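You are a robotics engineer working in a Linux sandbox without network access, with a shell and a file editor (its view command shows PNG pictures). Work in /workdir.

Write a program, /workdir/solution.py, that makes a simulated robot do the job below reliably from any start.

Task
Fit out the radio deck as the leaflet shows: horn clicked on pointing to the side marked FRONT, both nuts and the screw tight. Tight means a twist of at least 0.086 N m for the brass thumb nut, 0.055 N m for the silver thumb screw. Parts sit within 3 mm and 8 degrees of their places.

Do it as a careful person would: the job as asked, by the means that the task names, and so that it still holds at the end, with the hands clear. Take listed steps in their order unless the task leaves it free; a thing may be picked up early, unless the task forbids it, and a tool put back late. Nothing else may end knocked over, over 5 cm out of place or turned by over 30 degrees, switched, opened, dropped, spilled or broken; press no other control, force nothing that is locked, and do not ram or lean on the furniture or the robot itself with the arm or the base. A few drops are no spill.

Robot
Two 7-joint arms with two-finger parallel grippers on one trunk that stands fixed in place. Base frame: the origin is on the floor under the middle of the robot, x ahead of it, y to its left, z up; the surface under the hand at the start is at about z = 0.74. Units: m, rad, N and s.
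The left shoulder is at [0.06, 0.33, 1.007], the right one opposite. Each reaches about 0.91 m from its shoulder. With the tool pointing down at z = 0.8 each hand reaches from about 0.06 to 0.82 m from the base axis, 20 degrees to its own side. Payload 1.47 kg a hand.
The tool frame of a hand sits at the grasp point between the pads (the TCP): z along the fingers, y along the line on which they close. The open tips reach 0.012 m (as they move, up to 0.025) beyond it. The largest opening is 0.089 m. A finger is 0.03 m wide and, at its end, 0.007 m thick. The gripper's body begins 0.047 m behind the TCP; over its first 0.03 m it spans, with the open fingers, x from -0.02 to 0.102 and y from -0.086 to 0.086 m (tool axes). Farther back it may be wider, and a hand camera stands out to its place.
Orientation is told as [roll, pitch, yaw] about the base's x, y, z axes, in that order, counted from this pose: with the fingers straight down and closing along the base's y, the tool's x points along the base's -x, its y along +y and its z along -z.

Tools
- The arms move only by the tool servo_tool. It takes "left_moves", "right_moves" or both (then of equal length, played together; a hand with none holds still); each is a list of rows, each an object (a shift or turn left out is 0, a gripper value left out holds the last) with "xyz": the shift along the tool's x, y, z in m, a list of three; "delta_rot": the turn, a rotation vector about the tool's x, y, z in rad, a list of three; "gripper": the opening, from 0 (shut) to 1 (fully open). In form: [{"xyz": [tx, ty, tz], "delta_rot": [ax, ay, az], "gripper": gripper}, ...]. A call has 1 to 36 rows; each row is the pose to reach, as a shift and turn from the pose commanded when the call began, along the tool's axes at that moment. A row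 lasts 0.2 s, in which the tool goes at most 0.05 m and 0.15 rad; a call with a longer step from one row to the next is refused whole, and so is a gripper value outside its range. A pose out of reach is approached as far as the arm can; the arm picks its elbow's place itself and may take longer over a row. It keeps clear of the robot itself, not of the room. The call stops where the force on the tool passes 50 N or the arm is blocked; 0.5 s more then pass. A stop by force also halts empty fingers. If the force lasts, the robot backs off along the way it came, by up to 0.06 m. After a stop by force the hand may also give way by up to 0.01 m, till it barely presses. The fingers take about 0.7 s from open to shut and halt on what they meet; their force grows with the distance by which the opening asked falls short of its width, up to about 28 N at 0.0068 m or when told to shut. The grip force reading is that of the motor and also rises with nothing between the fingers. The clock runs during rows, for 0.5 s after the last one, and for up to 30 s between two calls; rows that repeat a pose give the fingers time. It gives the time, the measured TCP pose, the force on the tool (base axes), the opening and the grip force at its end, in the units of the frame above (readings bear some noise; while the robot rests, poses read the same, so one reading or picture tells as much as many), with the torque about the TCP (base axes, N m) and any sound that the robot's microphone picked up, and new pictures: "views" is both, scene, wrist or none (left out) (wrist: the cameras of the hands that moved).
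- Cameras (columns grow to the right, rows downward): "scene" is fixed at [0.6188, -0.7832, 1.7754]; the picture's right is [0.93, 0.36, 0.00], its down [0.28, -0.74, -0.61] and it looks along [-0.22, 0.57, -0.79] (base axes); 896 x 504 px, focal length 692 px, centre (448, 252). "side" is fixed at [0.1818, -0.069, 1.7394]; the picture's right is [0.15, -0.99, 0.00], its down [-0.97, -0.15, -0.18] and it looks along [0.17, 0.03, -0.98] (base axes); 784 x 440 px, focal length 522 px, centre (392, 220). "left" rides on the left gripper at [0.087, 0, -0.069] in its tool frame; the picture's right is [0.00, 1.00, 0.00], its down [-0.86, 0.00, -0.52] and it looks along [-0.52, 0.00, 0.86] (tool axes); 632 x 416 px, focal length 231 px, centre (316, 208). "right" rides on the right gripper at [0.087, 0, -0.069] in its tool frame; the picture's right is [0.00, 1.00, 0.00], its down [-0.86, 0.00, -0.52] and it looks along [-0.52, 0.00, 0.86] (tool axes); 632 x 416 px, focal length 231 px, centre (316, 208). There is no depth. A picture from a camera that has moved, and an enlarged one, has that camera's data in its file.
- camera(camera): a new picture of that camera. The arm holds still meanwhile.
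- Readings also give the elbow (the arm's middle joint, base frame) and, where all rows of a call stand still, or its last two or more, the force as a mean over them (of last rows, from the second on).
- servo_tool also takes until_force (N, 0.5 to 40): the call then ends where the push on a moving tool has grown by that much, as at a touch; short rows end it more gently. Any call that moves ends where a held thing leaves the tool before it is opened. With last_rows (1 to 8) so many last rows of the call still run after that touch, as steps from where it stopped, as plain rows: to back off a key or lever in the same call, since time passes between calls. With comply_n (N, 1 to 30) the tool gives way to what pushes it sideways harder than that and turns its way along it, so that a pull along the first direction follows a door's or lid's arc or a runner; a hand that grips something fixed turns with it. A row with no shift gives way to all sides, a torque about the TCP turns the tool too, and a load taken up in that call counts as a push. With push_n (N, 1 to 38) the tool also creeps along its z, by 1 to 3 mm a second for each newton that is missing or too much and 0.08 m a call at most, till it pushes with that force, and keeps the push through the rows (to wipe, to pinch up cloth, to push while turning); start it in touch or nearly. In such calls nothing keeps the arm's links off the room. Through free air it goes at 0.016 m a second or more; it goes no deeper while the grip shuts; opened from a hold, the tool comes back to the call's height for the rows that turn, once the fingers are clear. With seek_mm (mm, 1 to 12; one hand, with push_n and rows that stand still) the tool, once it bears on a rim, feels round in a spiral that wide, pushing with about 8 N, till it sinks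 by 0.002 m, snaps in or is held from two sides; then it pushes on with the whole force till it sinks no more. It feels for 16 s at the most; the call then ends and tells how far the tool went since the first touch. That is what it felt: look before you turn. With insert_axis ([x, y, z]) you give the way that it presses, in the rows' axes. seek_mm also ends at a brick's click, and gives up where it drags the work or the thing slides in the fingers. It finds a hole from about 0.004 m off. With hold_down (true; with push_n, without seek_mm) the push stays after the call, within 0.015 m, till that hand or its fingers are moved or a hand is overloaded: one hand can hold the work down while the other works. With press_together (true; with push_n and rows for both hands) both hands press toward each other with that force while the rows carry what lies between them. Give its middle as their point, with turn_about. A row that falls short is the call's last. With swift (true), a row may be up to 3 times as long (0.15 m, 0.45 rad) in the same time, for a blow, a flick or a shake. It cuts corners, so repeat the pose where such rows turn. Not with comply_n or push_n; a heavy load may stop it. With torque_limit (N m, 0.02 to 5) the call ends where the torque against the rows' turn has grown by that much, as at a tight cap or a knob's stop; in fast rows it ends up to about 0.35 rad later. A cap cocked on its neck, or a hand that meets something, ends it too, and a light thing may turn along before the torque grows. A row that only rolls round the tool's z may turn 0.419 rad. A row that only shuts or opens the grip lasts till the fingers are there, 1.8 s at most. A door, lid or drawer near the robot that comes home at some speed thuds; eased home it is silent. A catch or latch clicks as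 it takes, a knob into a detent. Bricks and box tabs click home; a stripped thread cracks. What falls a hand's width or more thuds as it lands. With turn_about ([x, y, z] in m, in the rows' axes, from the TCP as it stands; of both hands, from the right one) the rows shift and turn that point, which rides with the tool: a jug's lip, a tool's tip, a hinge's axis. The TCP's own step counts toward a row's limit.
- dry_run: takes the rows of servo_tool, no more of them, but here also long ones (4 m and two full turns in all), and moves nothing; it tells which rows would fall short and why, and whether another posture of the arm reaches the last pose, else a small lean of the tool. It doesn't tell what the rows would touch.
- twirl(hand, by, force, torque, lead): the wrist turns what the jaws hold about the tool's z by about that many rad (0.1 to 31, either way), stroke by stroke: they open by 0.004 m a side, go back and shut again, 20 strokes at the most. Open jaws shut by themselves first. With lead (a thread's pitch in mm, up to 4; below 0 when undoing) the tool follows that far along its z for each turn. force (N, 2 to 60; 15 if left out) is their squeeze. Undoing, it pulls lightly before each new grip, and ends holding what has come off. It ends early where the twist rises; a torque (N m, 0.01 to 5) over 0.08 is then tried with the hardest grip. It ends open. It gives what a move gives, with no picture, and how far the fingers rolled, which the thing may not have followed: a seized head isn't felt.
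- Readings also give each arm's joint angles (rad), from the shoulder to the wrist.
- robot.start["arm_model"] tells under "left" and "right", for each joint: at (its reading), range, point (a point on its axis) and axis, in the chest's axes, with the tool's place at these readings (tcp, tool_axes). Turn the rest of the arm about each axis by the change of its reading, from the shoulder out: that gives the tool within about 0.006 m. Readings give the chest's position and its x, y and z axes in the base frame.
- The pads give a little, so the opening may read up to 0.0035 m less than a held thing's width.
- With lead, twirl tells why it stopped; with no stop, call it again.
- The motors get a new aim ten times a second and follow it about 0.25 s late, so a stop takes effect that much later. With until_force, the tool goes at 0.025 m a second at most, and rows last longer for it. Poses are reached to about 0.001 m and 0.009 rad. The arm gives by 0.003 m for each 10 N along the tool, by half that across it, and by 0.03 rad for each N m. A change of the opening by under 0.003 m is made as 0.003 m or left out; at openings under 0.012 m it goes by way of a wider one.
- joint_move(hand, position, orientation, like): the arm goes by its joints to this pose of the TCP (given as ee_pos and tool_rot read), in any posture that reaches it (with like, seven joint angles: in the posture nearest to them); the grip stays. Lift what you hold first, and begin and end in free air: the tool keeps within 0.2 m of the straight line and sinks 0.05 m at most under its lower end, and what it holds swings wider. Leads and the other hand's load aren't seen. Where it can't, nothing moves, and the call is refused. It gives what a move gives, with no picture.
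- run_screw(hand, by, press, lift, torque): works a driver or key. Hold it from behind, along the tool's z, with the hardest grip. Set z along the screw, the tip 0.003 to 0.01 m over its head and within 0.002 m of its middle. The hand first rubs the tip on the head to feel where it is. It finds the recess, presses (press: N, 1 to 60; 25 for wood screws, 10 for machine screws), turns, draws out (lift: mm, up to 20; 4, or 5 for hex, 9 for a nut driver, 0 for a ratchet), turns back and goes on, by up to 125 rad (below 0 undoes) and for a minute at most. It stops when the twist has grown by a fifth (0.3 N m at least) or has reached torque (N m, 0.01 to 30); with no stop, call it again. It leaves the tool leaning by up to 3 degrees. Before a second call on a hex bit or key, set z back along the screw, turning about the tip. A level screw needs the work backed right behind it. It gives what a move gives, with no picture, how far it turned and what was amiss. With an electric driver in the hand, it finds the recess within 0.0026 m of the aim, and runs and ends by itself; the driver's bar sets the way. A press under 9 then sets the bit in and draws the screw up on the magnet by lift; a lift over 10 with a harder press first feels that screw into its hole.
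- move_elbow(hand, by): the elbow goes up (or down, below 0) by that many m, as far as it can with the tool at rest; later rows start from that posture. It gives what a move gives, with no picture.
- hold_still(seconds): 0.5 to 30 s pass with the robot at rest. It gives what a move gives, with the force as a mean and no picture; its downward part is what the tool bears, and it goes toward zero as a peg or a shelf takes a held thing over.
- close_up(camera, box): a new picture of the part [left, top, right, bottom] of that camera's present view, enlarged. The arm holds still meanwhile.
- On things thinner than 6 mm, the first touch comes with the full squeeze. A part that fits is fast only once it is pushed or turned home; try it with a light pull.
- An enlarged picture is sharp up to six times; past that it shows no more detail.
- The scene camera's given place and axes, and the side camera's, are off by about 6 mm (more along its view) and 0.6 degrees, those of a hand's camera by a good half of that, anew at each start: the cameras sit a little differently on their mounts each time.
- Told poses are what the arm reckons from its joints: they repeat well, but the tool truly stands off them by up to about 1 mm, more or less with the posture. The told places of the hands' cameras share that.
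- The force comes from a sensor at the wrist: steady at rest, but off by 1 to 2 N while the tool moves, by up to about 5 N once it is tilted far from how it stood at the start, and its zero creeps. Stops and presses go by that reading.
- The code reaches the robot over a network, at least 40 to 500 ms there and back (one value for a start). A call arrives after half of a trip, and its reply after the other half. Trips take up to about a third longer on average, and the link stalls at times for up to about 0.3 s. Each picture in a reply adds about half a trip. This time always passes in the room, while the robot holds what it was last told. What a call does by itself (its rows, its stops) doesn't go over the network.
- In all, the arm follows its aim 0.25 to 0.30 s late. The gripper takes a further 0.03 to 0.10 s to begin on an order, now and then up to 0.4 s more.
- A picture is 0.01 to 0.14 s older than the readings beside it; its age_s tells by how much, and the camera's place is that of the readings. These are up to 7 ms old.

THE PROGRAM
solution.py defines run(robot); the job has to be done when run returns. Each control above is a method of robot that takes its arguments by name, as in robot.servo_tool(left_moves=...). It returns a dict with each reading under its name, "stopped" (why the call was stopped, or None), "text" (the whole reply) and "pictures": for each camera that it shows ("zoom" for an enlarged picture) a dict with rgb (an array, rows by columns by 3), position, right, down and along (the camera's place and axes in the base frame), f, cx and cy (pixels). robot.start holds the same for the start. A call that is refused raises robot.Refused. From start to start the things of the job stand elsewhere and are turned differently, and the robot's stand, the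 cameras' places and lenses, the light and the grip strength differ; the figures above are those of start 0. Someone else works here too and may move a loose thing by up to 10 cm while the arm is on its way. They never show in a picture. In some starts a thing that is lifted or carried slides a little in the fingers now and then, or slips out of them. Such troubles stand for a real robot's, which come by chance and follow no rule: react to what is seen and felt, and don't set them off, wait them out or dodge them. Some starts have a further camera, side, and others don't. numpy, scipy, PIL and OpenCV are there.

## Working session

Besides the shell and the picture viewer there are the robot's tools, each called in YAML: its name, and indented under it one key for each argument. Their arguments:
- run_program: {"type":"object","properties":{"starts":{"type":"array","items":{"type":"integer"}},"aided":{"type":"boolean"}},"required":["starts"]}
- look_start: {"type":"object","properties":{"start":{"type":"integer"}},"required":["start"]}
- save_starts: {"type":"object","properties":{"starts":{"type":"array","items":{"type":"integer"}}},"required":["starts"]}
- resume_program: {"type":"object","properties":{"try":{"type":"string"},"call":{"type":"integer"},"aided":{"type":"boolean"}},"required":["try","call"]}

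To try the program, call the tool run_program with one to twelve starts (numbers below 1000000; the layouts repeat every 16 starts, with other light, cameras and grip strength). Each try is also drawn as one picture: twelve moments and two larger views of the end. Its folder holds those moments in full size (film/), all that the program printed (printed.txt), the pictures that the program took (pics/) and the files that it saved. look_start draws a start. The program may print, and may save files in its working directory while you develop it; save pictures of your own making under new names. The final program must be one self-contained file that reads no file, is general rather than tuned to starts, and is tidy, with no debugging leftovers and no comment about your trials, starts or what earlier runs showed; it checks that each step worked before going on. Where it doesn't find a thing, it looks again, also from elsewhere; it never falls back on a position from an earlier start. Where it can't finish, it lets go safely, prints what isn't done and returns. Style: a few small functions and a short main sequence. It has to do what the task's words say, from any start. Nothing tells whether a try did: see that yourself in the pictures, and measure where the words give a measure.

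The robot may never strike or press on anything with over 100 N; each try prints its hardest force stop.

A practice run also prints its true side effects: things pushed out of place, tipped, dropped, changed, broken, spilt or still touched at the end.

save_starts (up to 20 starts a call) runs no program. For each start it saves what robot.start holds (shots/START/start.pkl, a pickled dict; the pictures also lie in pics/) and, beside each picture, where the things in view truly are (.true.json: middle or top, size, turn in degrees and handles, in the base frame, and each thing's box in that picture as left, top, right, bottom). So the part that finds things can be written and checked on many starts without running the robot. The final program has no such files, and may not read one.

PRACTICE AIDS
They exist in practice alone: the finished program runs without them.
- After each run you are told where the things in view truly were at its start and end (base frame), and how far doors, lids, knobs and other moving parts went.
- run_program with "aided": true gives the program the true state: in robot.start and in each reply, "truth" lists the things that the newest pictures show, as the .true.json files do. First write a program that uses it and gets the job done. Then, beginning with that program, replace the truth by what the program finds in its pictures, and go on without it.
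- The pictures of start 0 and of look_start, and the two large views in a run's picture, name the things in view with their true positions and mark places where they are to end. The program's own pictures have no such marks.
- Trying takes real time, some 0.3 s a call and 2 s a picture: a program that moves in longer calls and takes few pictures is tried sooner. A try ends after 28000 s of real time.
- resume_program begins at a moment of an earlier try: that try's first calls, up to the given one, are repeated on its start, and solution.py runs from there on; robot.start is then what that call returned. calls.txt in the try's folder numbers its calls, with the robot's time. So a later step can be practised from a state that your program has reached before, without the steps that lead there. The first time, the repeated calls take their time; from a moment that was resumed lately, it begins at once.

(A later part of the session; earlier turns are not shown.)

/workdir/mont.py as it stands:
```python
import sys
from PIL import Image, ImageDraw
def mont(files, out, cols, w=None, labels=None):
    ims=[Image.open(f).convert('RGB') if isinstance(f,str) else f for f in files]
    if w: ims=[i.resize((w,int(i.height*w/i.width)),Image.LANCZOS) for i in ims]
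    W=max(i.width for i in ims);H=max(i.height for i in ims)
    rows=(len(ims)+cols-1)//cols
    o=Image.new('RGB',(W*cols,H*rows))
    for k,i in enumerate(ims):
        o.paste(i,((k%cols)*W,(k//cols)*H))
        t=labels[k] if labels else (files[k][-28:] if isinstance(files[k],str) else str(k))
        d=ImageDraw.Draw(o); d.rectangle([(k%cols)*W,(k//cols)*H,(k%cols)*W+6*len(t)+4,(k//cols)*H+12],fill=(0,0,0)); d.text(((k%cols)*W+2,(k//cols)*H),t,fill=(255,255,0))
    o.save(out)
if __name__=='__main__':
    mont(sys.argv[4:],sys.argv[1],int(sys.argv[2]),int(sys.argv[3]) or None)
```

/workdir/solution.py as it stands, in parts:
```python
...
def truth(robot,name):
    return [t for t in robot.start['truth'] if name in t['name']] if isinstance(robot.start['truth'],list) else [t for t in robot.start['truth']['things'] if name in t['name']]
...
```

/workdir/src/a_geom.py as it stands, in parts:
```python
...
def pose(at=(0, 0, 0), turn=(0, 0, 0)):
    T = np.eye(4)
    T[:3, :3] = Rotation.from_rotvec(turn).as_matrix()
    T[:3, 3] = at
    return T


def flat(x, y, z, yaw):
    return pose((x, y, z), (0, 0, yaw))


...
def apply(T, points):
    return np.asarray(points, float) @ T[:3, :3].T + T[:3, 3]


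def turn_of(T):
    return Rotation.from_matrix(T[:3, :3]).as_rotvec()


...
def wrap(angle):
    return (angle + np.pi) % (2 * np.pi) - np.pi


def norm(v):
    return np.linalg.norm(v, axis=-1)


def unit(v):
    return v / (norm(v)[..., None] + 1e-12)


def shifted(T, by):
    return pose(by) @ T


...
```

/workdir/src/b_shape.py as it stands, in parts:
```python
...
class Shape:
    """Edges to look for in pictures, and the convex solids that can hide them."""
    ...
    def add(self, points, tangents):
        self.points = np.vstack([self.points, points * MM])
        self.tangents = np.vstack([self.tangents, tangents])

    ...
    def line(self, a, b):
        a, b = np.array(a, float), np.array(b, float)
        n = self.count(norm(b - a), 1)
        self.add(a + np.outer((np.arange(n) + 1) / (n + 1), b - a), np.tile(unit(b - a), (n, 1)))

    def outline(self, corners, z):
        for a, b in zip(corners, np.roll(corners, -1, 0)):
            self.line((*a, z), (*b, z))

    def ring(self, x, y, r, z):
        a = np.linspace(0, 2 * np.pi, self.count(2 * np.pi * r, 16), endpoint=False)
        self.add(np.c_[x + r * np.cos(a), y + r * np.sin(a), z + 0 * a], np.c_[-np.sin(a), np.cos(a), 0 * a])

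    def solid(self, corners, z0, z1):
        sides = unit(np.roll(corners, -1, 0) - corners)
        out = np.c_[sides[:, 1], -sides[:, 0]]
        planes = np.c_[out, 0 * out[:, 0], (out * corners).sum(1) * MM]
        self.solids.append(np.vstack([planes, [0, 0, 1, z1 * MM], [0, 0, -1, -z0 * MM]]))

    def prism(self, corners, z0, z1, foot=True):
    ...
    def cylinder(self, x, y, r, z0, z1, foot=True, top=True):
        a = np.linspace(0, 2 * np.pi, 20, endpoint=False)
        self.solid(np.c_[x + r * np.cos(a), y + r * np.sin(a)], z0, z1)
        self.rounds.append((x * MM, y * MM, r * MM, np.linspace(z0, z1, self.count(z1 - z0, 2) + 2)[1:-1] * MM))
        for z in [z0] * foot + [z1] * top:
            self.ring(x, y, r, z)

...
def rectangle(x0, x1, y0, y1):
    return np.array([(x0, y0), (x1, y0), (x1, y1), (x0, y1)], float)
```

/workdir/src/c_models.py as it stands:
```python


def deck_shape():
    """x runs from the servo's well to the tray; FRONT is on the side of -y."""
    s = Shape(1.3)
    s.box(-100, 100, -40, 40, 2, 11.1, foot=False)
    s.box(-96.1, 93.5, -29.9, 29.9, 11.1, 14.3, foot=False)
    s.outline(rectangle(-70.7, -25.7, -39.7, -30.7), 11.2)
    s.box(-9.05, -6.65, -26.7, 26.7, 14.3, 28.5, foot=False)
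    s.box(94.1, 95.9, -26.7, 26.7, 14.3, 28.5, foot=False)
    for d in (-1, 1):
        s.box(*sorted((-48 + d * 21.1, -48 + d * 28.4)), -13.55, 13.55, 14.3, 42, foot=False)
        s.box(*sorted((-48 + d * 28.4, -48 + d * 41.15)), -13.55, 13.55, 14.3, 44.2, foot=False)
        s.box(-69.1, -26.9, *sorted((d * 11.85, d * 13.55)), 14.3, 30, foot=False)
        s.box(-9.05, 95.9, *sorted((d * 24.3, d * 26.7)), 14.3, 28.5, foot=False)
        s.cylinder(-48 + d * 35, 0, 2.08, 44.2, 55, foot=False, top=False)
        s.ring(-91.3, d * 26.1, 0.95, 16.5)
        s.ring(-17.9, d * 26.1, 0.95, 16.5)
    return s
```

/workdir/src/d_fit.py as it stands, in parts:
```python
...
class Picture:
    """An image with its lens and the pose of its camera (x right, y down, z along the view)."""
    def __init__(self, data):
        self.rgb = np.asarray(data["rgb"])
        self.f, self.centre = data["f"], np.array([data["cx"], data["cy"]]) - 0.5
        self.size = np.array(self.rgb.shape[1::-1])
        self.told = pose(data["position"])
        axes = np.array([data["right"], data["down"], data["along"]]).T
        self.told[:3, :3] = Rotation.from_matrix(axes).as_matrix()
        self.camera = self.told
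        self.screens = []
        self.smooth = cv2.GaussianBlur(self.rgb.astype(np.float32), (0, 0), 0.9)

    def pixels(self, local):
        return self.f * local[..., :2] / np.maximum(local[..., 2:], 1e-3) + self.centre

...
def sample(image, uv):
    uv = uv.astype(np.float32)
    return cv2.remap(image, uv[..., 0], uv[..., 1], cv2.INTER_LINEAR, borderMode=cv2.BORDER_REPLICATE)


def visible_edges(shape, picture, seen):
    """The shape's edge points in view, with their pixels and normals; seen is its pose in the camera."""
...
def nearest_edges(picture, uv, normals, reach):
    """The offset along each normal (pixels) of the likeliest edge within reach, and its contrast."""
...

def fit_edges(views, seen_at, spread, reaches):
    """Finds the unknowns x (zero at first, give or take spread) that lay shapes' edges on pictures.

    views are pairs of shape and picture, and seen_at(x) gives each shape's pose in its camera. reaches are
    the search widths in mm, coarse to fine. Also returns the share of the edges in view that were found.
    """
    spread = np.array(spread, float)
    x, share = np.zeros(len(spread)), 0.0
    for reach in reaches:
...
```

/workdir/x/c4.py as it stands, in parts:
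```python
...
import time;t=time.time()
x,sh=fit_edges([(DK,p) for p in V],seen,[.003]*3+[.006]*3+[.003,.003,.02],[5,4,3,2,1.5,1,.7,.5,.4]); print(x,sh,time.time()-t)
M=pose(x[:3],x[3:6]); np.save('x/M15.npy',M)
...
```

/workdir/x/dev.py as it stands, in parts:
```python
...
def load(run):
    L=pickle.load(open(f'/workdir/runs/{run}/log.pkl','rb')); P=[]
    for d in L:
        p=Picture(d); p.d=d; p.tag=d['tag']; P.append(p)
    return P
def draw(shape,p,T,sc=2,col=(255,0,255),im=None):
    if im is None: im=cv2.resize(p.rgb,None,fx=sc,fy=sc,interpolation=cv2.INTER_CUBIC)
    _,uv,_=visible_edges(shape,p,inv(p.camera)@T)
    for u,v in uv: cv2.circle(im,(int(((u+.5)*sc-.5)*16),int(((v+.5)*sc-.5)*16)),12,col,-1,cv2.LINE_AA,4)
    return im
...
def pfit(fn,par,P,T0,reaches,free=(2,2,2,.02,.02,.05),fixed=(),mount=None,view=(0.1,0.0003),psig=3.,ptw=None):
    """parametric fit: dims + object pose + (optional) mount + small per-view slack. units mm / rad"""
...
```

View /workdir/v/a.png

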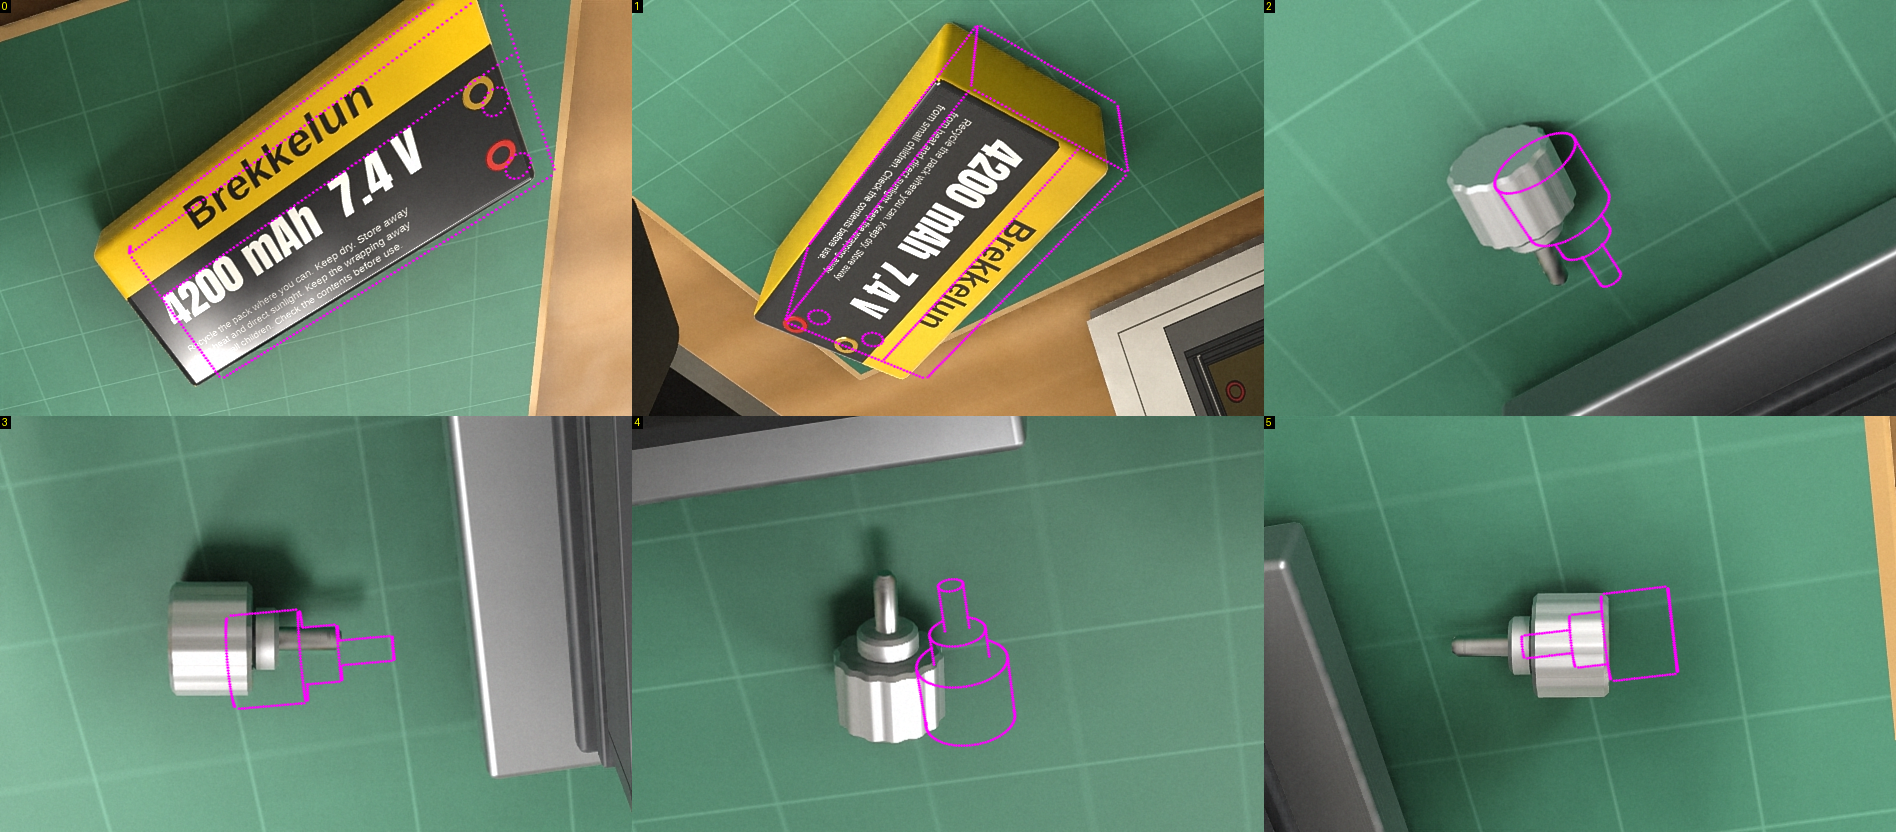

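```bash
cd /workdir; python3 - <<'E'
s=open('src/d_fit.py').read()
i=s.index('def fit_edges')
s=s[:i]+'''def edge_field(smooth, blur):
    """Per pixel, the direction of the edge as (cos, sin) of its doubled angle, faded where it is weak."""
    gx, gy = (cv2.Sobel(smooth, cv2.CV_32F, dx, 1 - dx, scale=1 / 8) for dx in (1, 0))
    xx, yy, xy = (gx * gx).sum(2), (gy * gy).sum(2), (gx * gy).sum(2)
    return cv2.GaussianBlur(np.dstack([xx - yy, 2 * xy]) / (xx + yy + 25)[..., None], (0, 0), blur)


def doubled(normals):
    return np.c_[normals[:, 0] ** 2 - normals[:, 1] ** 2, 2 * normals[:, 0] * normals[:, 1]]


def best_slide(picture, uv, normals, reach):
    """The shift in the picture, up to reach pixels, that lays most of the points on edges of their direction."""
    step = 2 ** max(0, int(np.log2(reach / 8)))
    if step not in picture.fields:
        picture.fields[step] = edge_field(picture.smooth, 0.7 * step)
    ticks = np.arange(-int(reach / step), int(reach / step) + 1) * step
    shifts = np.stack(np.meshgrid(ticks, ticks), -1).reshape(-1, 2)
    some = slice(None, None, 1 + len(uv) // 400)
    score = (sample(picture.fields[step], uv[some] + shifts[:, None]) * doubled(normals[some])).sum((1, 2))
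    return shifts[score.argmax()]


def fit_edges(views, seen_at, spread, slides, reaches=(1.5, 1.0, 0.7, 0.5, 0.4)):
    """Finds the unknowns x (zero at first, give or take spread) that lay shapes' edges on pictures.

    views are pairs of shape and picture, and seen_at(x) gives each shape's pose in its camera. The shapes are
    first slid whole by up to slides, then each edge point looks for its edge within reaches (all in mm).
    Also returns the share of the edges in view that were found.
    """
    spread = np.array(spread, float)
    x, share = np.zeros(len(spread)), 0.0
    for stage, reach in enumerate([*slides, *reaches]):
        poses = seen_at(x)
        nudged = [seen_at(x + 1e-6 * e) for e in np.eye(len(x))]
        rows, misses, weights, found = [], [], [], []
        for k, (shape, picture) in enumerate(views):
            points, uv, normals = visible_edges(shape, picture, poses[k])
            if len(points) < 5:
                continue
            scale = picture.f * MM / np.median(apply(poses[k], points)[:, 2])
            if stage < len(slides):
                offset, contrast = normals @ best_slide(picture, uv, normals, reach * scale), np.full(len(uv), 9.0)
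            else:
                offset, contrast = nearest_edges(picture, uv, normals, max(1.5, reach * scale))
            rows.append(np.array([((picture.pixels(apply(n[k], points)) - uv) * normals).sum(1)
                                  for n in nudged]).T / (1e-6 * scale))
            misses.append(offset / scale)
            weights.append(contrast ** 2 / (contrast ** 2 + 9) * min(1.0, scale / 4) ** 2)
            found.append((contrast > 2) & (abs(offset) < max(0.9, 0.3 * scale)))
        if not rows:
            return x, 0.0
        J, miss, weight = np.vstack(rows), np.concatenate(misses), np.concatenate(weights)
        share, dx = np.concatenate(found).mean(), np.zeros(len(x))
        for _ in range(6):
            w = weight / (1 + ((miss - J @ dx) / (0.3 * reach)) ** 2) / max(0.6, reach) ** 2
            dx = np.linalg.solve((J.T * w) @ J + np.diag(spread ** -2), (J.T * w) @ miss - x / spread ** 2)
        x = x + dx
    return x, share
'''
s=s.replace("self.screens = []","self.screens, self.fields = [], {}")
open('src/d_fit.py','w').write(s)
s=open('x/c4.py').read()
s=s.replace("[5,4,3,2,1.5,1,.7,.5,.4])","[10,5,2.5])")
open('x/c4.py','w').write(s)
E
time python3 x/c4.py
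```

```text
[ 0.0067 -0.0016  0.0044  0.0013 -0.0009 -0.0024 -0.0001  0.0001 -0.0029] 0.7679535637149028 0.9033870697021484
[ 0.0868 -0.0001 -0.0699 -0.4251 -0.4264  1.5297] [0.0004 0.0003 0.0003 0.0014 0.001  0.0011]
touch [ 0.4206 -0.1988  0.7741]
[42.6822  1.5797 24.8736] [ 42.5535 -13.3651  25.0197]
med 0.069 {'L': (47.77, 0.08), 'W': (23.35, 0.04), 'H': (24.18, 0.15), 'b': (9.0, 0.07), 'tx': (42.13, 0.19), 't1': (1.83, 0.25), 't2': (-13.29, 0.28), 'tr': (2.63, 0.12), 'z0': (0.08, 0.22)}
pose [ 0.4458  0.0053 -0.      0.0001 -0.0009 -0.0017] mount [-0. -0. -0. -0. -0. -0.]
views [0.0504 0.0808 0.0233 0.0001 0.0001 0.0001]
[ 0.4555 -0.1312  0.7562] [ 0.4375 -0.128   0.7559]
med 0.056 {'R': (6.39, 0.04), 'h0': (10.93, 0.08), 'cr': (3.57, 0.08), 'c0': (7.93, 0.09), 'sr': (0.97, 0.06), 'z0': (0.34, 0.15)}
pose [-0.2058  0.0729 -0.5134  0.0054  0.0137  0.    ] mount [-0. -0. -0.  0. -0.  0.]
views [0.0444 0.0405 0.0055 0.0001 0.0001 0.    ]
[[ 0.0254  0.1689 -0.9853  0.4561]
 [ 0.1718  0.9702  0.1707 -0.1312]
 [ 0.9848 -0.1736 -0.0044  0.756 ]
 [ 0.      0.      0.      1.    ]]
real	0m2.979s
user	0m3.424s
sys	0m0.260s
```

View /workdir/v/a.png

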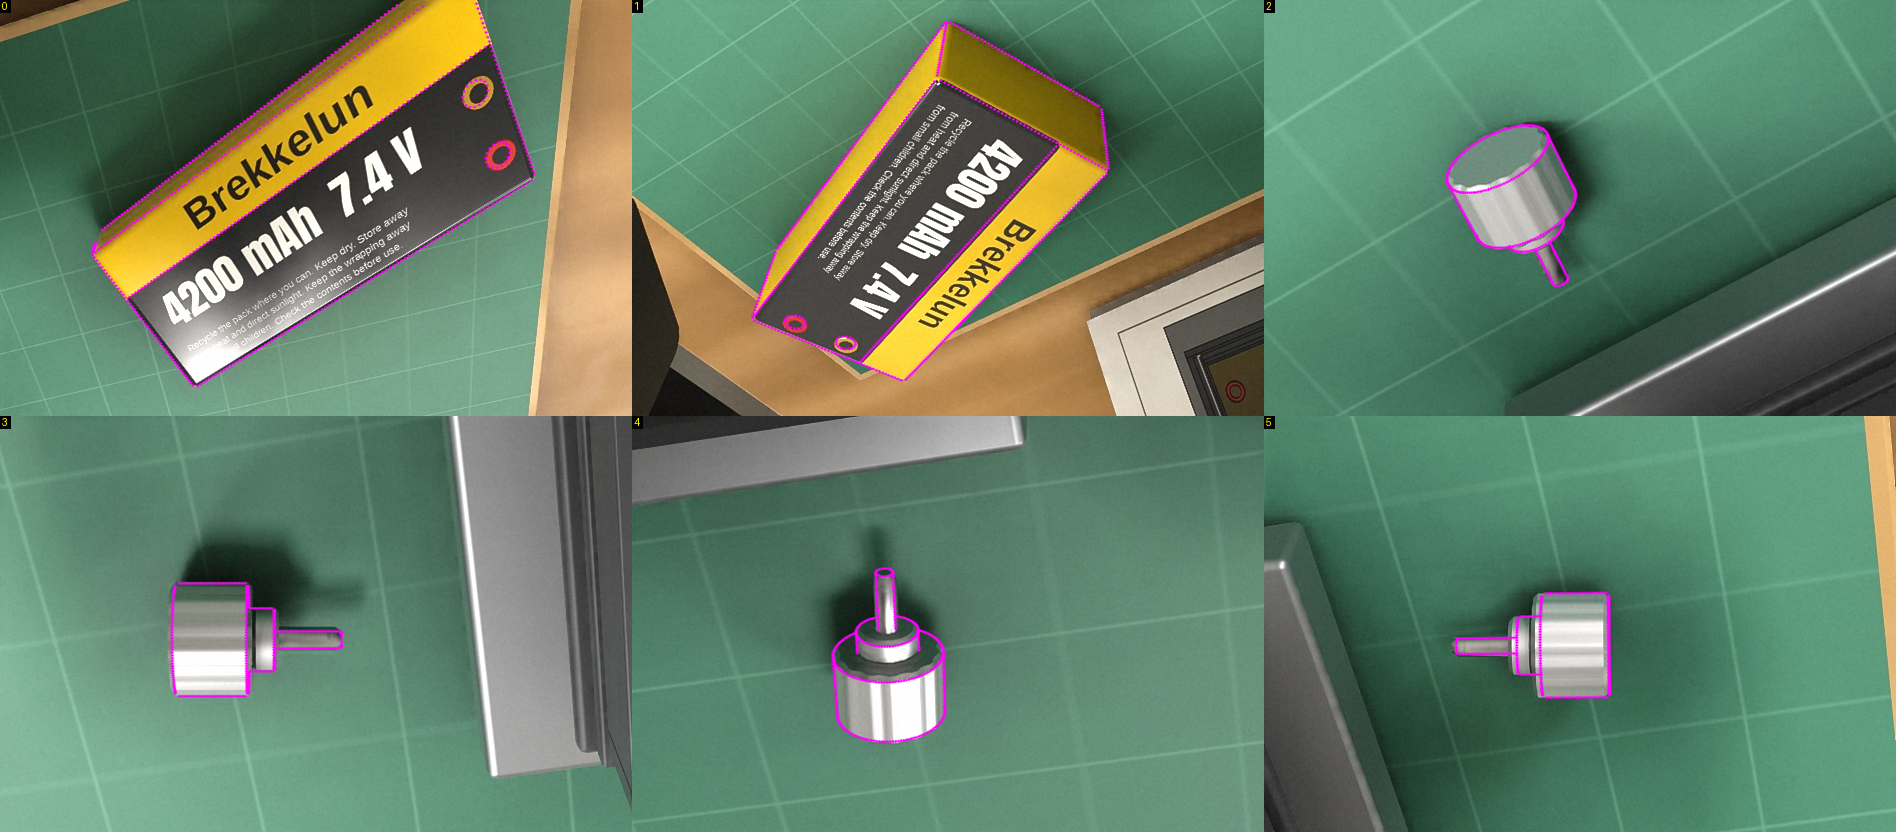

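```bash
cd /workdir; cat >> x/dev.py <<'E'
exec(open('/workdir/src/c_models.py').read())
R0=pose((0,0,0),(0,np.pi,0))
def reading(d):
    T=pose(d['ee_pos']); T[:3,:3]=Rotation.from_euler('xyz',d['tool_rot']).as_matrix()@R0[:3,:3]; return T
E
cat > x/c5.py <<'E'
exec(open('/workdir/x/dev.py').read())
from scipy.optimize import least_squares
def tipz(w): return 12+np.sqrt(55**2-(w/2-8.9)**2)-42.04
def rounded(hw,z0,z1,r):
    a=np.radians([0,30,60,90]); c=np.c_[np.cos(a),np.sin(a)]*r
    return np.vstack([(hw-r,z0+r)+c[:,::-1]*(1,-1),(hw-r,z1-r)+c,(r-hw,z1-r)+c[:,::-1]*(-1,1),(r-hw,z0+r)-c])
class Both(Shape):
    pass
def fingers(w,hw,pw,p0,t0,r,y0,y1,y2,sw,s0,y3):
    s=Shape(.7137)
    for side in (0,np.pi):
        f=Shape(.7137)
        pad=rounded(pw,p0,36,r); pl=rounded(hw,t0,38,r); sp=rounded(sw,s0,50,sw-.1)
        f.solid(pad,y0,y1); f.solid(pl,y1,y2); f.solid(sp,y2,y3)
        f.outline(pad,y0); f.outline(pl,y2); f.outline(sp,y3); f.outline(pl,y1)
        keep=f.points[:,1]<0.03; f.points=f.points[keep]; f.tangents=f.tangents[keep]
        T=flat(0,0,0,side)@pose((0,w/2*MM,tipz(w)*MM),(-np.pi/2,0,0))
        s.points=np.vstack([s.points,apply(T,f.points)]); s.tangents=np.vstack([s.tangents,f.tangents@T[:3,:3].T])
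        for pl in f.solids:
            n=pl[:,:3]@T[:3,:3].T; s.solids.append(np.c_[n,pl[:,3]+n@T[:3,3]])
    return s
P=load('005_start15'); M=np.load('x/M15.npy'); mount=np.load('x/mount15.npy')
ims=[]
for p in P:
    if p.tag[:2]=='fz':
        p.camera=mount@M; w=float(p.d['grip_width'])*1000
        par=dict(w=w,hw=15,pw=14,p0=1,t0=0.3,r=3,y0=0,y1=1.7,y2=6.5,sw=8,s0=4,y3=13)
        if w>70 or w<1: continue
        pp,T,_=pfit(fingers,par,[p],np.eye(4),[1.5,1,1,.7,.5,.4,.3,.3],free=(0,1,0,0,0,0),fixed=('w',),view=(1e-6,1e-9),psig=1.)
        ims.append(Image.fromarray(draw(fingers(**pp),p,T,1.5)))
mont(ims,'v/a.png',2)
# leaflet corners from the fixed cameras of several starts
import json
for s in (0,3,15):
    for f in glob.glob(f'shots/{s}/pics/000_scene.true.json'):
        print([t for t in json.load(open(f))['things'] if 'leaflet' in t['name']])
E
time python3 x/c5.py | grep -v views
```

```text
med 0.024 {'hw': (15.66, 0.48), 'pw': (14.69, 0.15), 'p0': (1.66, 0.26), 't0': (0.42, 0.67), 'r': (3.05, 0.7), 'y0': (0.1, 0.06), 'y1': (2.24, 0.24), 'y2': (7.24, 0.27), 'sw': (8.37, 0.68), 's0': (3.92, 0.58), 'y3': (13.76, 0.4)}
pose [ 0.     -0.1085 -0.      0.     -0.      0.    ] mount [ 0.  0.  0.  0.  0. -0.]
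med 0.025 {'hw': (15.64, 0.49), 'pw': (14.65, 0.19), 'p0': (1.69, 0.34), 't0': (0.36, 0.7), 'r': (3.07, 0.82), 'y0': (0.29, 0.06), 'y1': (2.42, 0.2), 'y2': (7.4, 0.23), 'sw': (8.32, 0.7), 's0': (4.04, 0.9), 'y3': (14.02, 0.35)}
pose [ 0.     -0.0962 -0.      0.     -0.      0.    ] mount [ 0.  0.  0.  0.  0. -0.]
med 0.027 {'hw': (15.5, 0.55), 'pw': (14.57, 0.26), 'p0': (1.59, 0.48), 't0': (0.32, 0.83), 'r': (3.05, 0.92), 'y0': (0.17, 0.05), 'y1': (2.27, 0.17), 'y2': (7.28, 0.19), 'sw': (8.18, 0.71), 's0': (4.01, 0.91), 'y3': (14.0, 0.28)}
pose [ 0.    -0.095 -0.     0.    -0.     0.   ] mount [ 0. -0.  0.  0.  0. -0.]
med 0.042 {'hw': (15.48, 0.59), 'pw': (14.32, 0.41), 'p0': (1.41, 0.67), 't0': (0.36, 0.88), 'r': (3.05, 0.96), 'y0': (0.19, 0.06), 'y1': (2.17, 0.13), 'y2': (7.24, 0.14), 'sw': (8.1, 0.73), 's0': (4.02, 0.99), 'y3': (14.06, 0.22)}
pose [ 0.     -0.0833 -0.      0.     -0.     -0.    ] mount [ 0. -0.  0.  0. -0.  0.]
[{'name': 'radio deck leaflet', 'centre': [0.697, -0.101, 0.873], 'size': [0.42, 0.193, 0.265], 'yaw': -90.0, 'tilt': 0, 'foot_top_z': [0.74, 1.005], 'box': [546, 156, 733, 473]}]
[{'name': 'radio deck leaflet', 'centre': [0.635, -0.049, 0.873], 'size': [0.42, 0.193, 0.265], 'yaw': -89.0, 'tilt': 0, 'foot_top_z': [0.74, 1.005], 'box': [82, 88, 389, 410]}]
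[{'name': 'radio deck leaflet', 'centre': [0.737, -0.064, 0.873], 'size': [0.42, 0.193, 0.265], 'yaw': -90.0, 'tilt': 0, 'foot_top_z': [0.74, 1.005], 'box': [88, 29, 381, 359]}]
real	0m3.846s
user	0m3.763s
sys	0m0.254s
```

View /workdir/v/a.png

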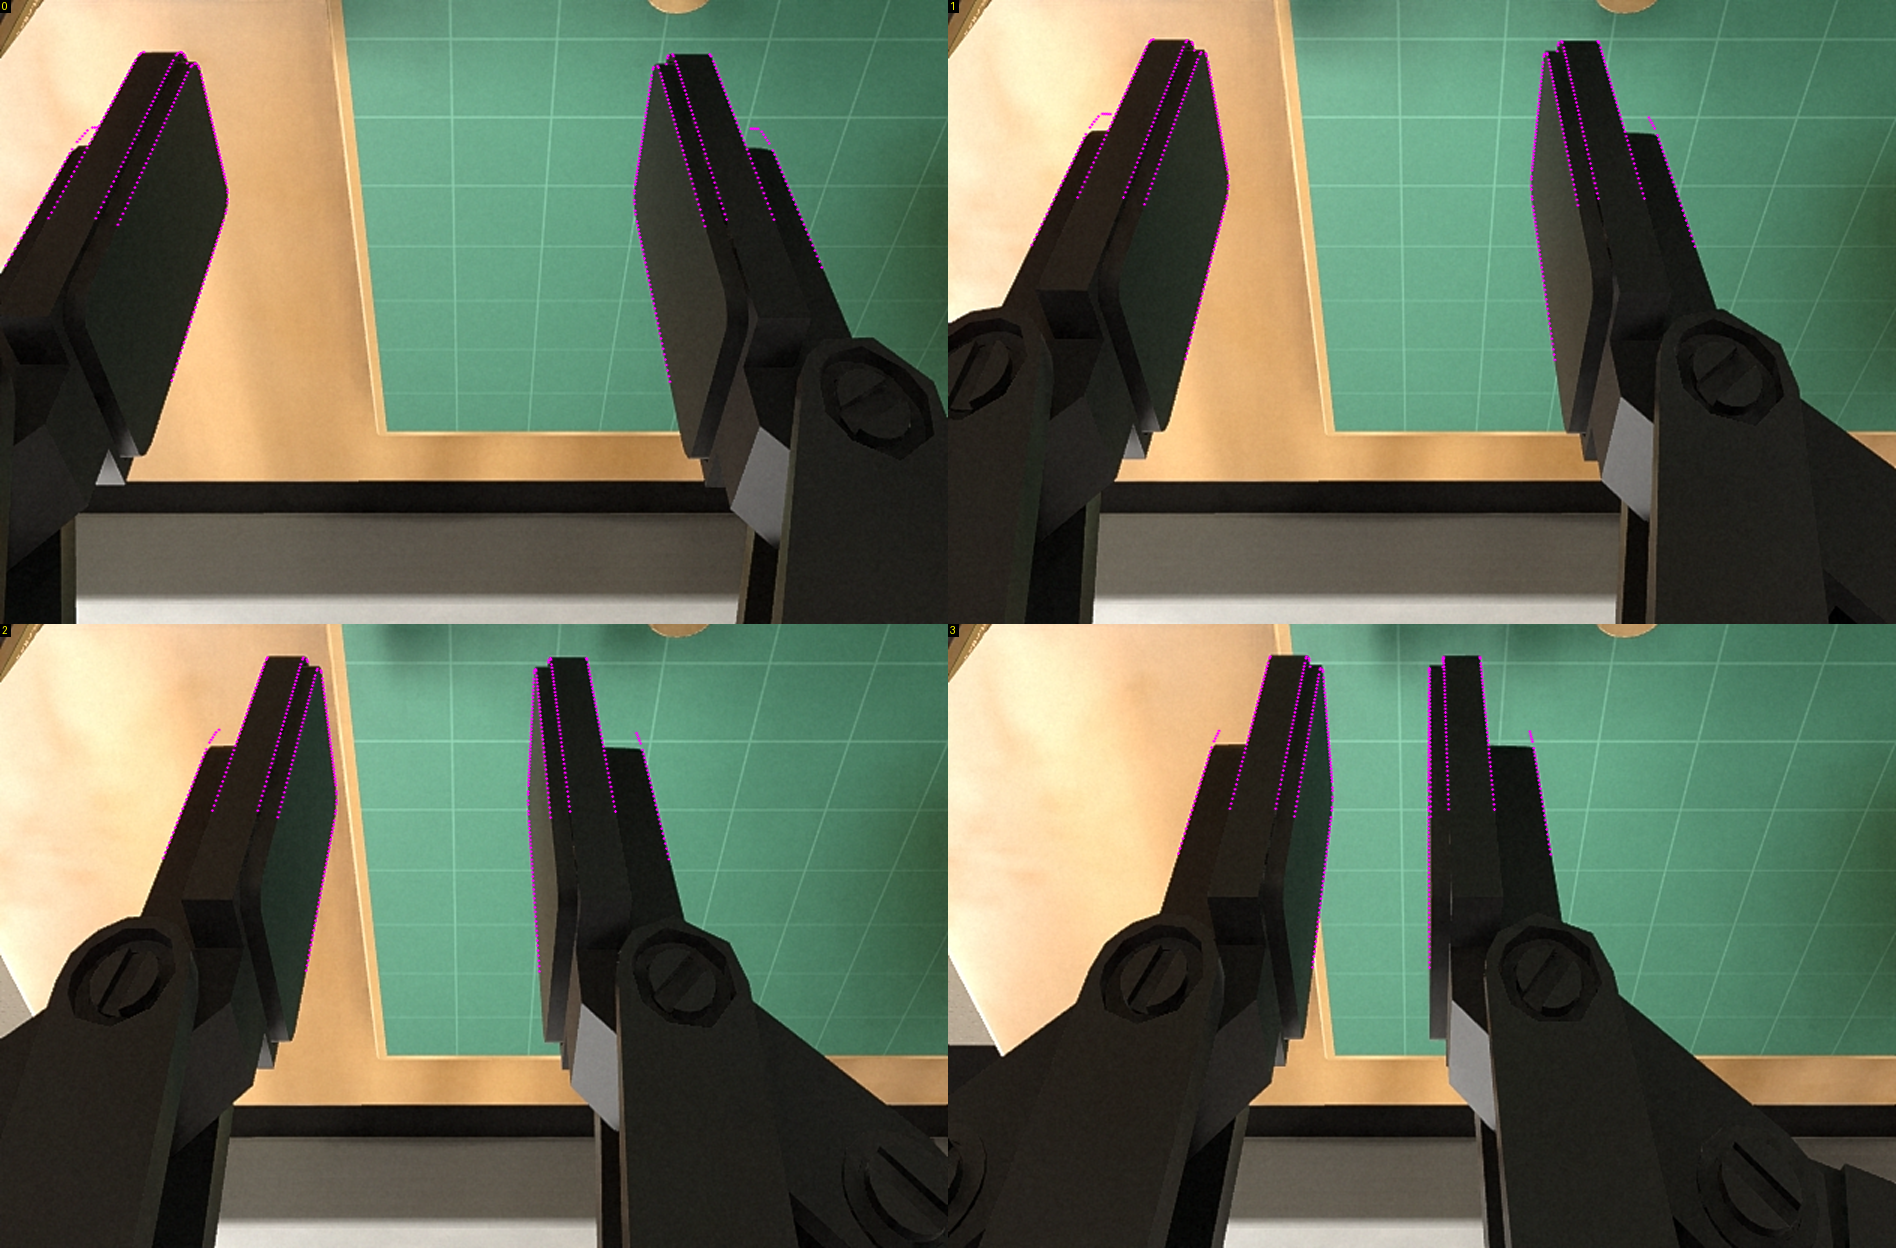

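```bash
cd /workdir; cat >> src/c_models.py <<'E'


def servo_shape():
    s = Shape(0.9)
    s.box(-20.1, 20.1, -9.85, 9.85, 0.3, 37.5)
    s.cylinder(-10, 0, 6.9, 37.5, 39.4, foot=False)
    s.cylinder(-10, 0, 2.8, 39.4, 44.2, foot=False)
    s.ring(-10, 0, 1.3, 44.2)
    s.outline(rectangle(-20.1, 20.1, -9.85, 9.85), 6.7)
    s.outline(rectangle(-20.1, 20.1, -9.85, 9.85), 24.8)
    for d in (-1, 1):
        s.box(*sorted((d * 20.1, d * 27.35)), -9.3, 9.3, 26.3, 28.5)
        s.ring(d * 24.07, -5, 2.25, 28.7)
        s.ring(d * 24.07, 5, 2.25, 28.7)
    return s


def clamp_shape():
    s = Shape(1.0)
    for d in (-1, 1):
        s.solid(rectangle(*sorted((d * 20.9, d * 42.1)), -15, 15), 0.15, 4.85)
        s.solid(rectangle(-42.1, 42.1, *sorted((d * 10.57, d * 15))), 0.15, 4.85)
        for z in (0.15, 4.85):
            s.ring(d * 35.1, 0, 2.58, z, face=z - 2.5)
    for z in (0.15, 4.85):
        s.outline(rectangle(-42.1, 42.1, -15, 15), z)
        s.outline(rectangle(-20.9, 20.9, -10.57, 10.57), z)
    return s


def ring_shape(radius, bore):
    s = Shape(0.5)
    s.cylinder(0, 0, radius, 0, 9)
    s.ring(0, 0, bore, 0)
    s.ring(0, 0, bore, 9)
    return s


def horn_shape():
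    s = Shape(0.6)
    s.cylinder(0, 0, 7.05, 0.2, 7.5)
    s.prism([(-3.5, -28.8), (3.5, -28.8), (5.28, -3), (-5.28, -3)], 2.4, 7.3)
    s.ring(0, 0, 1.62, 7.5)
    s.ring(0, -19.04, 1.45, 7.3)
    s.ring(0, -24.57, 1.45, 7.3)
    return s


def screw_shape():
    s = Shape(0.45)
    s.cylinder(0, 0, 6.3, 10.7, 19.1)
    s.cylinder(0, 0, 3.5, 7.5, 10.7, top=False)
    s.cylinder(0, 0, 1.2, 0.2, 7.5, top=False)
    return s


def pack_shape():
    s = Shape(1.3)
    s.box(-47.8, 47.8, -23.35, 23.35, 0.3, 24.5)
    s.line((-47.8, 9, 24.5), (47.8, 9, 24.5))
    s.ring(42.1, 1.8, 2.7, 24.5)
    s.ring(42.1, -13.3, 2.7, 24.5)
    return s


def finger_shape():
    """x across the finger, y up from its tip, z outward from the face of its pad."""
    s = Shape(0.7)
    pad, plate = rounded(14.6, 1.25, 36), rounded(15.6, 0, 38)
    s.solid(pad, 0.2, 2.3)
    s.solid(plate, 2.3, 7.3)
    s.solid(rounded(8.2, 6, 50), 7.3, 14)
    s.outline(pad[8:].tolist() + pad[:5].tolist(), 0.2, closed=False)
    s.outline(plate[8:].tolist() + plate[:5].tolist(), 7.3, closed=False)
    s.line((14.7, 0.9, 2.3), (14.7, 0.9, 7.3))
    return s


def tip_reach(width):
    """How far the finger tips lie beyond the TCP at an opening; they swing on links of 55 mm."""
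    return np.sqrt(0.055 ** 2 - (width / 2 - 0.0089) ** 2) - 0.0304


def finger_poses(width):
    return [flat(0, 0, 0, side) @ pose((0, width / 2, tip_reach(width)), (-np.pi / 2, 0, 0)) for side in (0, np.pi)]


DECK, FINGER = deck_shape(), finger_shape()
E
python3 - <<'E'
s=open('/workdir/src/c_models.py').read()
s=s.replace(", face=z - 2.5","")
s=s.replace("s.outline(pad[8:].tolist() + pad[:5].tolist(), 0.2, closed=False)\n    s.outline(plate[8:].tolist() + plate[:5].tolist(), 7.3, closed=False)",
"for corners, z in ((pad, 0.2), (plate, 7.3)):\n        s.path([(-corners[3, 0], 27), *corners[12:], *corners[:4], (corners[3, 0], 27)], z)")
open('/workdir/src/c_models.py','w').write(s)
s=open('/workdir/src/b_shape.py').read()
s=s.replace('''    def outline(self, corners, z):
        for a, b in zip(corners, np.roll(corners, -1, 0)):
            self.line((*a, z), (*b, z))
''','''    def path(self, corners, z):
        for a, b in zip(corners[:-1], corners[1:]):
            self.line((*a, z), (*b, z))

    def outline(self, corners, z):
        self.path([*corners, corners[0]], z)
''')
s+='''

def rounded(half, y0, y1, r=3.0):
    a = np.radians([0, 30, 60, 90])
    arc = r * np.c_[np.cos(a), np.sin(a)]
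    return np.vstack([(half - r, y0 + r) + arc[:, ::-1] * (1, -1), (half - r, y1 - r) + arc,
                      (r - half, y1 - r) + arc[:, ::-1] * (-1, 1), (r - half, y0 + r) - arc])
'''
open('/workdir/src/b_shape.py','w').write(s)
E
cat > src/e_hand.py <<'E'


# ---------------------------------------------------------------- one arm with its gripper and camera

FULL_OPENING = 0.0887
DOWN = pose(turn=(0, np.pi, 0))
UPPER_ARM, FOREARM, WRIST_OFFSET, WRIST_TO_TCP = 0.2977, 0.3511, 0.076, 0.247


class Trouble(Exception):
    """A step did not work; the message says what was seen or felt."""


class Hand:
    def __init__(self, robot, side):
        self.robot, self.side, self.reply = robot, side, robot.start
        self.sign = 1 if side == "left" else -1
        self.shoulder = np.add(robot.start["chest position"], robot.start["arm_model"][side]["point"][0])
        self.tool = self.read_pose()
        picture = Picture(robot.start["pictures"][side])
        self.lens = picture.f, picture.centre, picture.size
        self.mounts = [inv(self.tool) @ picture.told]
        self.mount, self.fix = self.mounts[0], np.eye(4)
        self.deck = None

    def read(self, name):
        return np.array(self.reply[f"{self.side}_{name}"], float)

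    def read_pose(self):
        return pose(self.read("ee_pos"), Rotation.from_euler("xyz", self.read("tool_rot")).as_rotvec()) @ DOWN

    @property
    def width(self):
        return float(self.read("grip_width"))

    def posture(self, at, axis):
        """With the elbow up: the span from shoulder to wrist, the wrist's bend, and where its roll is zero."""
        top = at - WRIST_TO_TCP * axis - self.shoulder
        forearm = unit(top)
        for _ in range(4):
            zero = unit(forearm - (forearm @ axis) * axis)
            wrist = top - WRIST_OFFSET * zero
            span = norm(wrist)
            out = wrist / span
            droop = 0.22 + np.arccos(np.clip((FOREARM ** 2 + span ** 2 - UPPER_ARM ** 2) / (2 * FOREARM * span), -1, 1))
            forearm = np.cos(droop) * out - np.sin(droop) * unit(UP - out[2] * out)
        return span, np.arccos(np.clip(forearm @ axis, -1, 1)), zero

    def roll(self, T):
        zero = self.posture(T[:3, 3], T[:3, 2])[2]
        return np.arctan2(T[:3, 1] @ zero, T[:3, 0] @ zero)

    def rolled(self, at, axis, roll):
        """The tool pose at a place, pointing along axis, with the last joint at about that angle."""
        zero = self.posture(at, axis)[2]
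        x = np.cos(roll) * zero - np.sin(roll) * np.cross(axis, zero)
        T = pose(at)
        T[:3, :3] = np.c_[x, np.cross(axis, x), axis]
        return T

    def present_roll(self):
        joint = self.sign * self.read("joint angles")[6]
        return joint + wrap(self.roll(self.tool) - joint)

    def strain(self, T):
        """How awkward a tool pose is for this arm; infinite where it is out of reach."""
        span, bend, zero = self.posture(T[:3, 3], T[:3, 2])
        roll = abs(np.arctan2(T[:3, 1] @ zero, T[:3, 0] @ zero))
        if not (0.25 < span < 0.641 and 0.5 < bend < 2.6 and roll < 2.9):
            return np.inf
        return 0.5 * span + 40 * max(0, span - 0.615) + 3 * max(0, roll - 2.4) + 2 * max(0, 0.8 - bend) + 0.02 * roll

    def call(self, control, **arguments):
        """Any control other than rows that moves this arm."""
        self.reply = getattr(self.robot, control)(hand=self.side, **arguments)
        self.tool = self.read_pose()
        return self.reply

    def follow(self, poses, opening=None, **options):
        """Goes through tool poses, one to a row. Tells whether it got through without a stop."""
        for first in range(0, len(poses), 36):
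            steps = [inv(self.tool) @ T for T in poses[first:first + 36]]
            rows = [{"xyz": T[:3, 3].tolist(), "delta_rot": turn_of(T).tolist()} for T in steps]
            if opening is not None:
                rows[0]["gripper"] = float(np.clip(opening / FULL_OPENING, 0, 1))
            self.reply = self.robot.servo_tool(**{f"{self.side}_moves": rows}, **options)
            aim, told = self.tool @ steps[-1], self.read_pose()
            there = norm(aim[:3, 3] - told[:3, 3]) < 2.5 * MM and norm(turn_of(inv(aim) @ told)) < 0.03
            self.tool = aim if there and not self.reply["stopped"] and "push_n" not in options else told
            if self.reply["stopped"]:
                return False
        return True

    def leg(self, a, b, roll, step=0.035):
        """Poses from a to b, straight on and with the last joint kept within its range."""
        end = self.roll(b)
        sweep = abs(end - roll) + norm(a[:3, 2] - b[:3, 2]) * 2.5 + norm(a[:2, 3] - b[:2, 3]) * 3
        n = int(max(norm(b[:3, 3] - a[:3, 3]) / step, sweep / 0.12)) + 1
        return [self.rolled(a[:3, 3] + t * (b[:3, 3] - a[:3, 3]), unit(a[:3, 2] + t * (b[:3, 2] - a[:3, 2])),
                            roll + t * (end - roll)) for t in np.arange(1, n + 1) / n]

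    def straight(self, T, step=0.02, **options):
        """A short move by the nearest way."""
        by = inv(self.tool) @ T
        n = int(max(norm(by[:3, 3]) / step, norm(turn_of(by)) / 0.1)) + 1
        return self.follow([self.tool @ pose(t * by[:3, 3], t * turn_of(by)) for t in np.arange(1, n + 1) / n], **options)

    def grip(self, opening):
        self.follow([self.tool] * 3, opening=opening)

    def picture(self, point=None, radius=None):
        """The camera's whole view, or a close-up of a ball round a point. It also tells the tool's exact pose."""
        if point is None:
            data = self.robot.camera(camera=self.side)["pictures"][self.side]
        else:
            f, centre, size = self.lens
            local = apply(inv(self.tool @ self.mount @ self.fix), point)
            depth = max(local[2], 0.03)
            half = size / 2 * np.clip(2 * f * radius * norm(local) / depth ** 2 / size[1], 1 / 6, 1)
            middle = np.clip(f * local[:2] / depth + centre, half, size - half)
            box = np.r_[middle - half, middle + half].round().astype(int).tolist()
            data = self.robot.close_up(camera=self.side, box=box)["pictures"]["zoom"]
        picture = Picture(data)
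        self.mounts.append(inv(self.read_pose()) @ picture.told)
        self.tool = picture.told @ inv(self.mount)
        picture.camera, picture.tool, picture.opening = picture.told @ self.fix, self.tool, self.width
        picture.screens = [(FINGER, self.tool @ T, 0.8 * MM) for T in finger_poses(self.width)]
        return picture
E
cat > x/devlog.py <<'E'


import pickle as _pk, atexit as _ae
np.set_printoptions(precision=4,suppress=True,linewidth=200)
LOG=[]
_pi=Picture.__init__
def _pinit(self,data): _pi(self,data); self.data=data
Picture.__init__=_pinit
_hp=Hand.picture
def _hpic(self,point=None,radius=None,tag=None):
    import sys
    p=_hp(self,point,radius)
    d=dict(p.data); d.update(tag=tag or sys._getframe(1).f_code.co_name,hand=self.side,ee_pos=self.read('ee_pos'),tool_rot=self.read('tool_rot'),grip_width=self.width,joints=self.read('joint angles'),fix=self.fix.copy(),mount=self.mount.copy(),deck=self.deck,truth=getattr(self.robot,'truth',None))
    p.ix=len(LOG); LOG.append(d); return p
Hand.picture=_hpic
class Spy:
    def __init__(s,r): s._r=r; s.start=r.start; s.Refused=r.Refused; s.truth=r.start.get('truth'); s.n=0
    def __getattr__(s,k):
        f=getattr(s._r,k)
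        def g(**kw):
            r=f(**kw); s.n+=1
            if 'truth' in r: s.truth=r['truth']
            return r
        return g
def dump(): _pk.dump(LOG,open('log.pkl','wb'))
def state(h,t=''):
    print(t,'t',h.reply['time'],'p',h.read('ee_pos'),'rot',h.read('tool_rot'),'F',h.read('force'),'T',h.read('ft_torque'),'w',h.width,h.read('grip_force'),'q',h.read('joint angles').round(2),'roll',round(h.present_roll(),2),h.reply['stopped'] or '')
E
cat > x/e2.py <<'E'
def run(robot):
    robot=Spy(robot)
    th=robot.truth if isinstance(robot.truth,list) else robot.truth['things']
    cl=[t for t in th if 'clamp' in t['name']][0]['centre']
    D=flat(cl[0]-.045,cl[1]-.216,.75,-np.pi/2)
    H=[Hand(robot,s) for s in ('left','right')]
    def go(h,T,**kw):
        h.follow(h.leg(h.tool,T,h.present_roll()),**kw); state(h)
    def park(h): go(h,h.rolled(np.array([.28,.58*h.sign,.98]),-UP,-2.2*h.sign))
    for h in H:
        h.call('move_elbow',by=0.3); state(h,'elbow'); print(h.read('elbow'))
    park(H[1])
    for h in H:
        at=apply(D,(-.17*h.sign,-.06,.22))
        go(h,pose(at)@flat(0,0,0,np.pi/2*h.sign*0+np.pi)@DOWN if False else pose(at)@flat(0,0,0,h.sign*.6)@DOWN,opening=FULL_OPENING)
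        h.picture(tag='full')
        h.picture(apply(D,(-.17*h.sign,-.04,0)),.17,tag='survey')
        h.picture(apply(h.tool,(0,0,0)),.04,tag='fingers')
        at=apply(D,(-.048,0,.11)); d=at-h.shoulder; d[2]=0
        at=at-unit(d)*max(0,norm(d)-.66)
        for r in (-2.3,-.8,.8,2.3):
            go(h,h.rolled(at,-UP,r*h.sign),opening=.06)
            h.picture(apply(D,(-.048,0,.04)),.05,tag='cal')
        if robot.start['left_ee_pos'][0]==0.4504 and h.sign>0:
            T=h.tool.copy()
            for d in ([.0003,0,0],[.0003,0,0],[-.0005,0,0],[0,.0005,0],[0,-.001,0],[0,0,-.01],[0,0,-.01],[0,0,.02]):
                T=shifted(h.tool,d); h.straight(T); h.picture(tag='step'); print('step',d,(h.tool[:3,3]-T[:3,3])*1000,turn_of(h.tool@inv(T)))
        park(h)
    dump()
E
cat src/[a-e]_*.py x/devlog.py x/e2.py > solution.py
```

```text
(no output)
```

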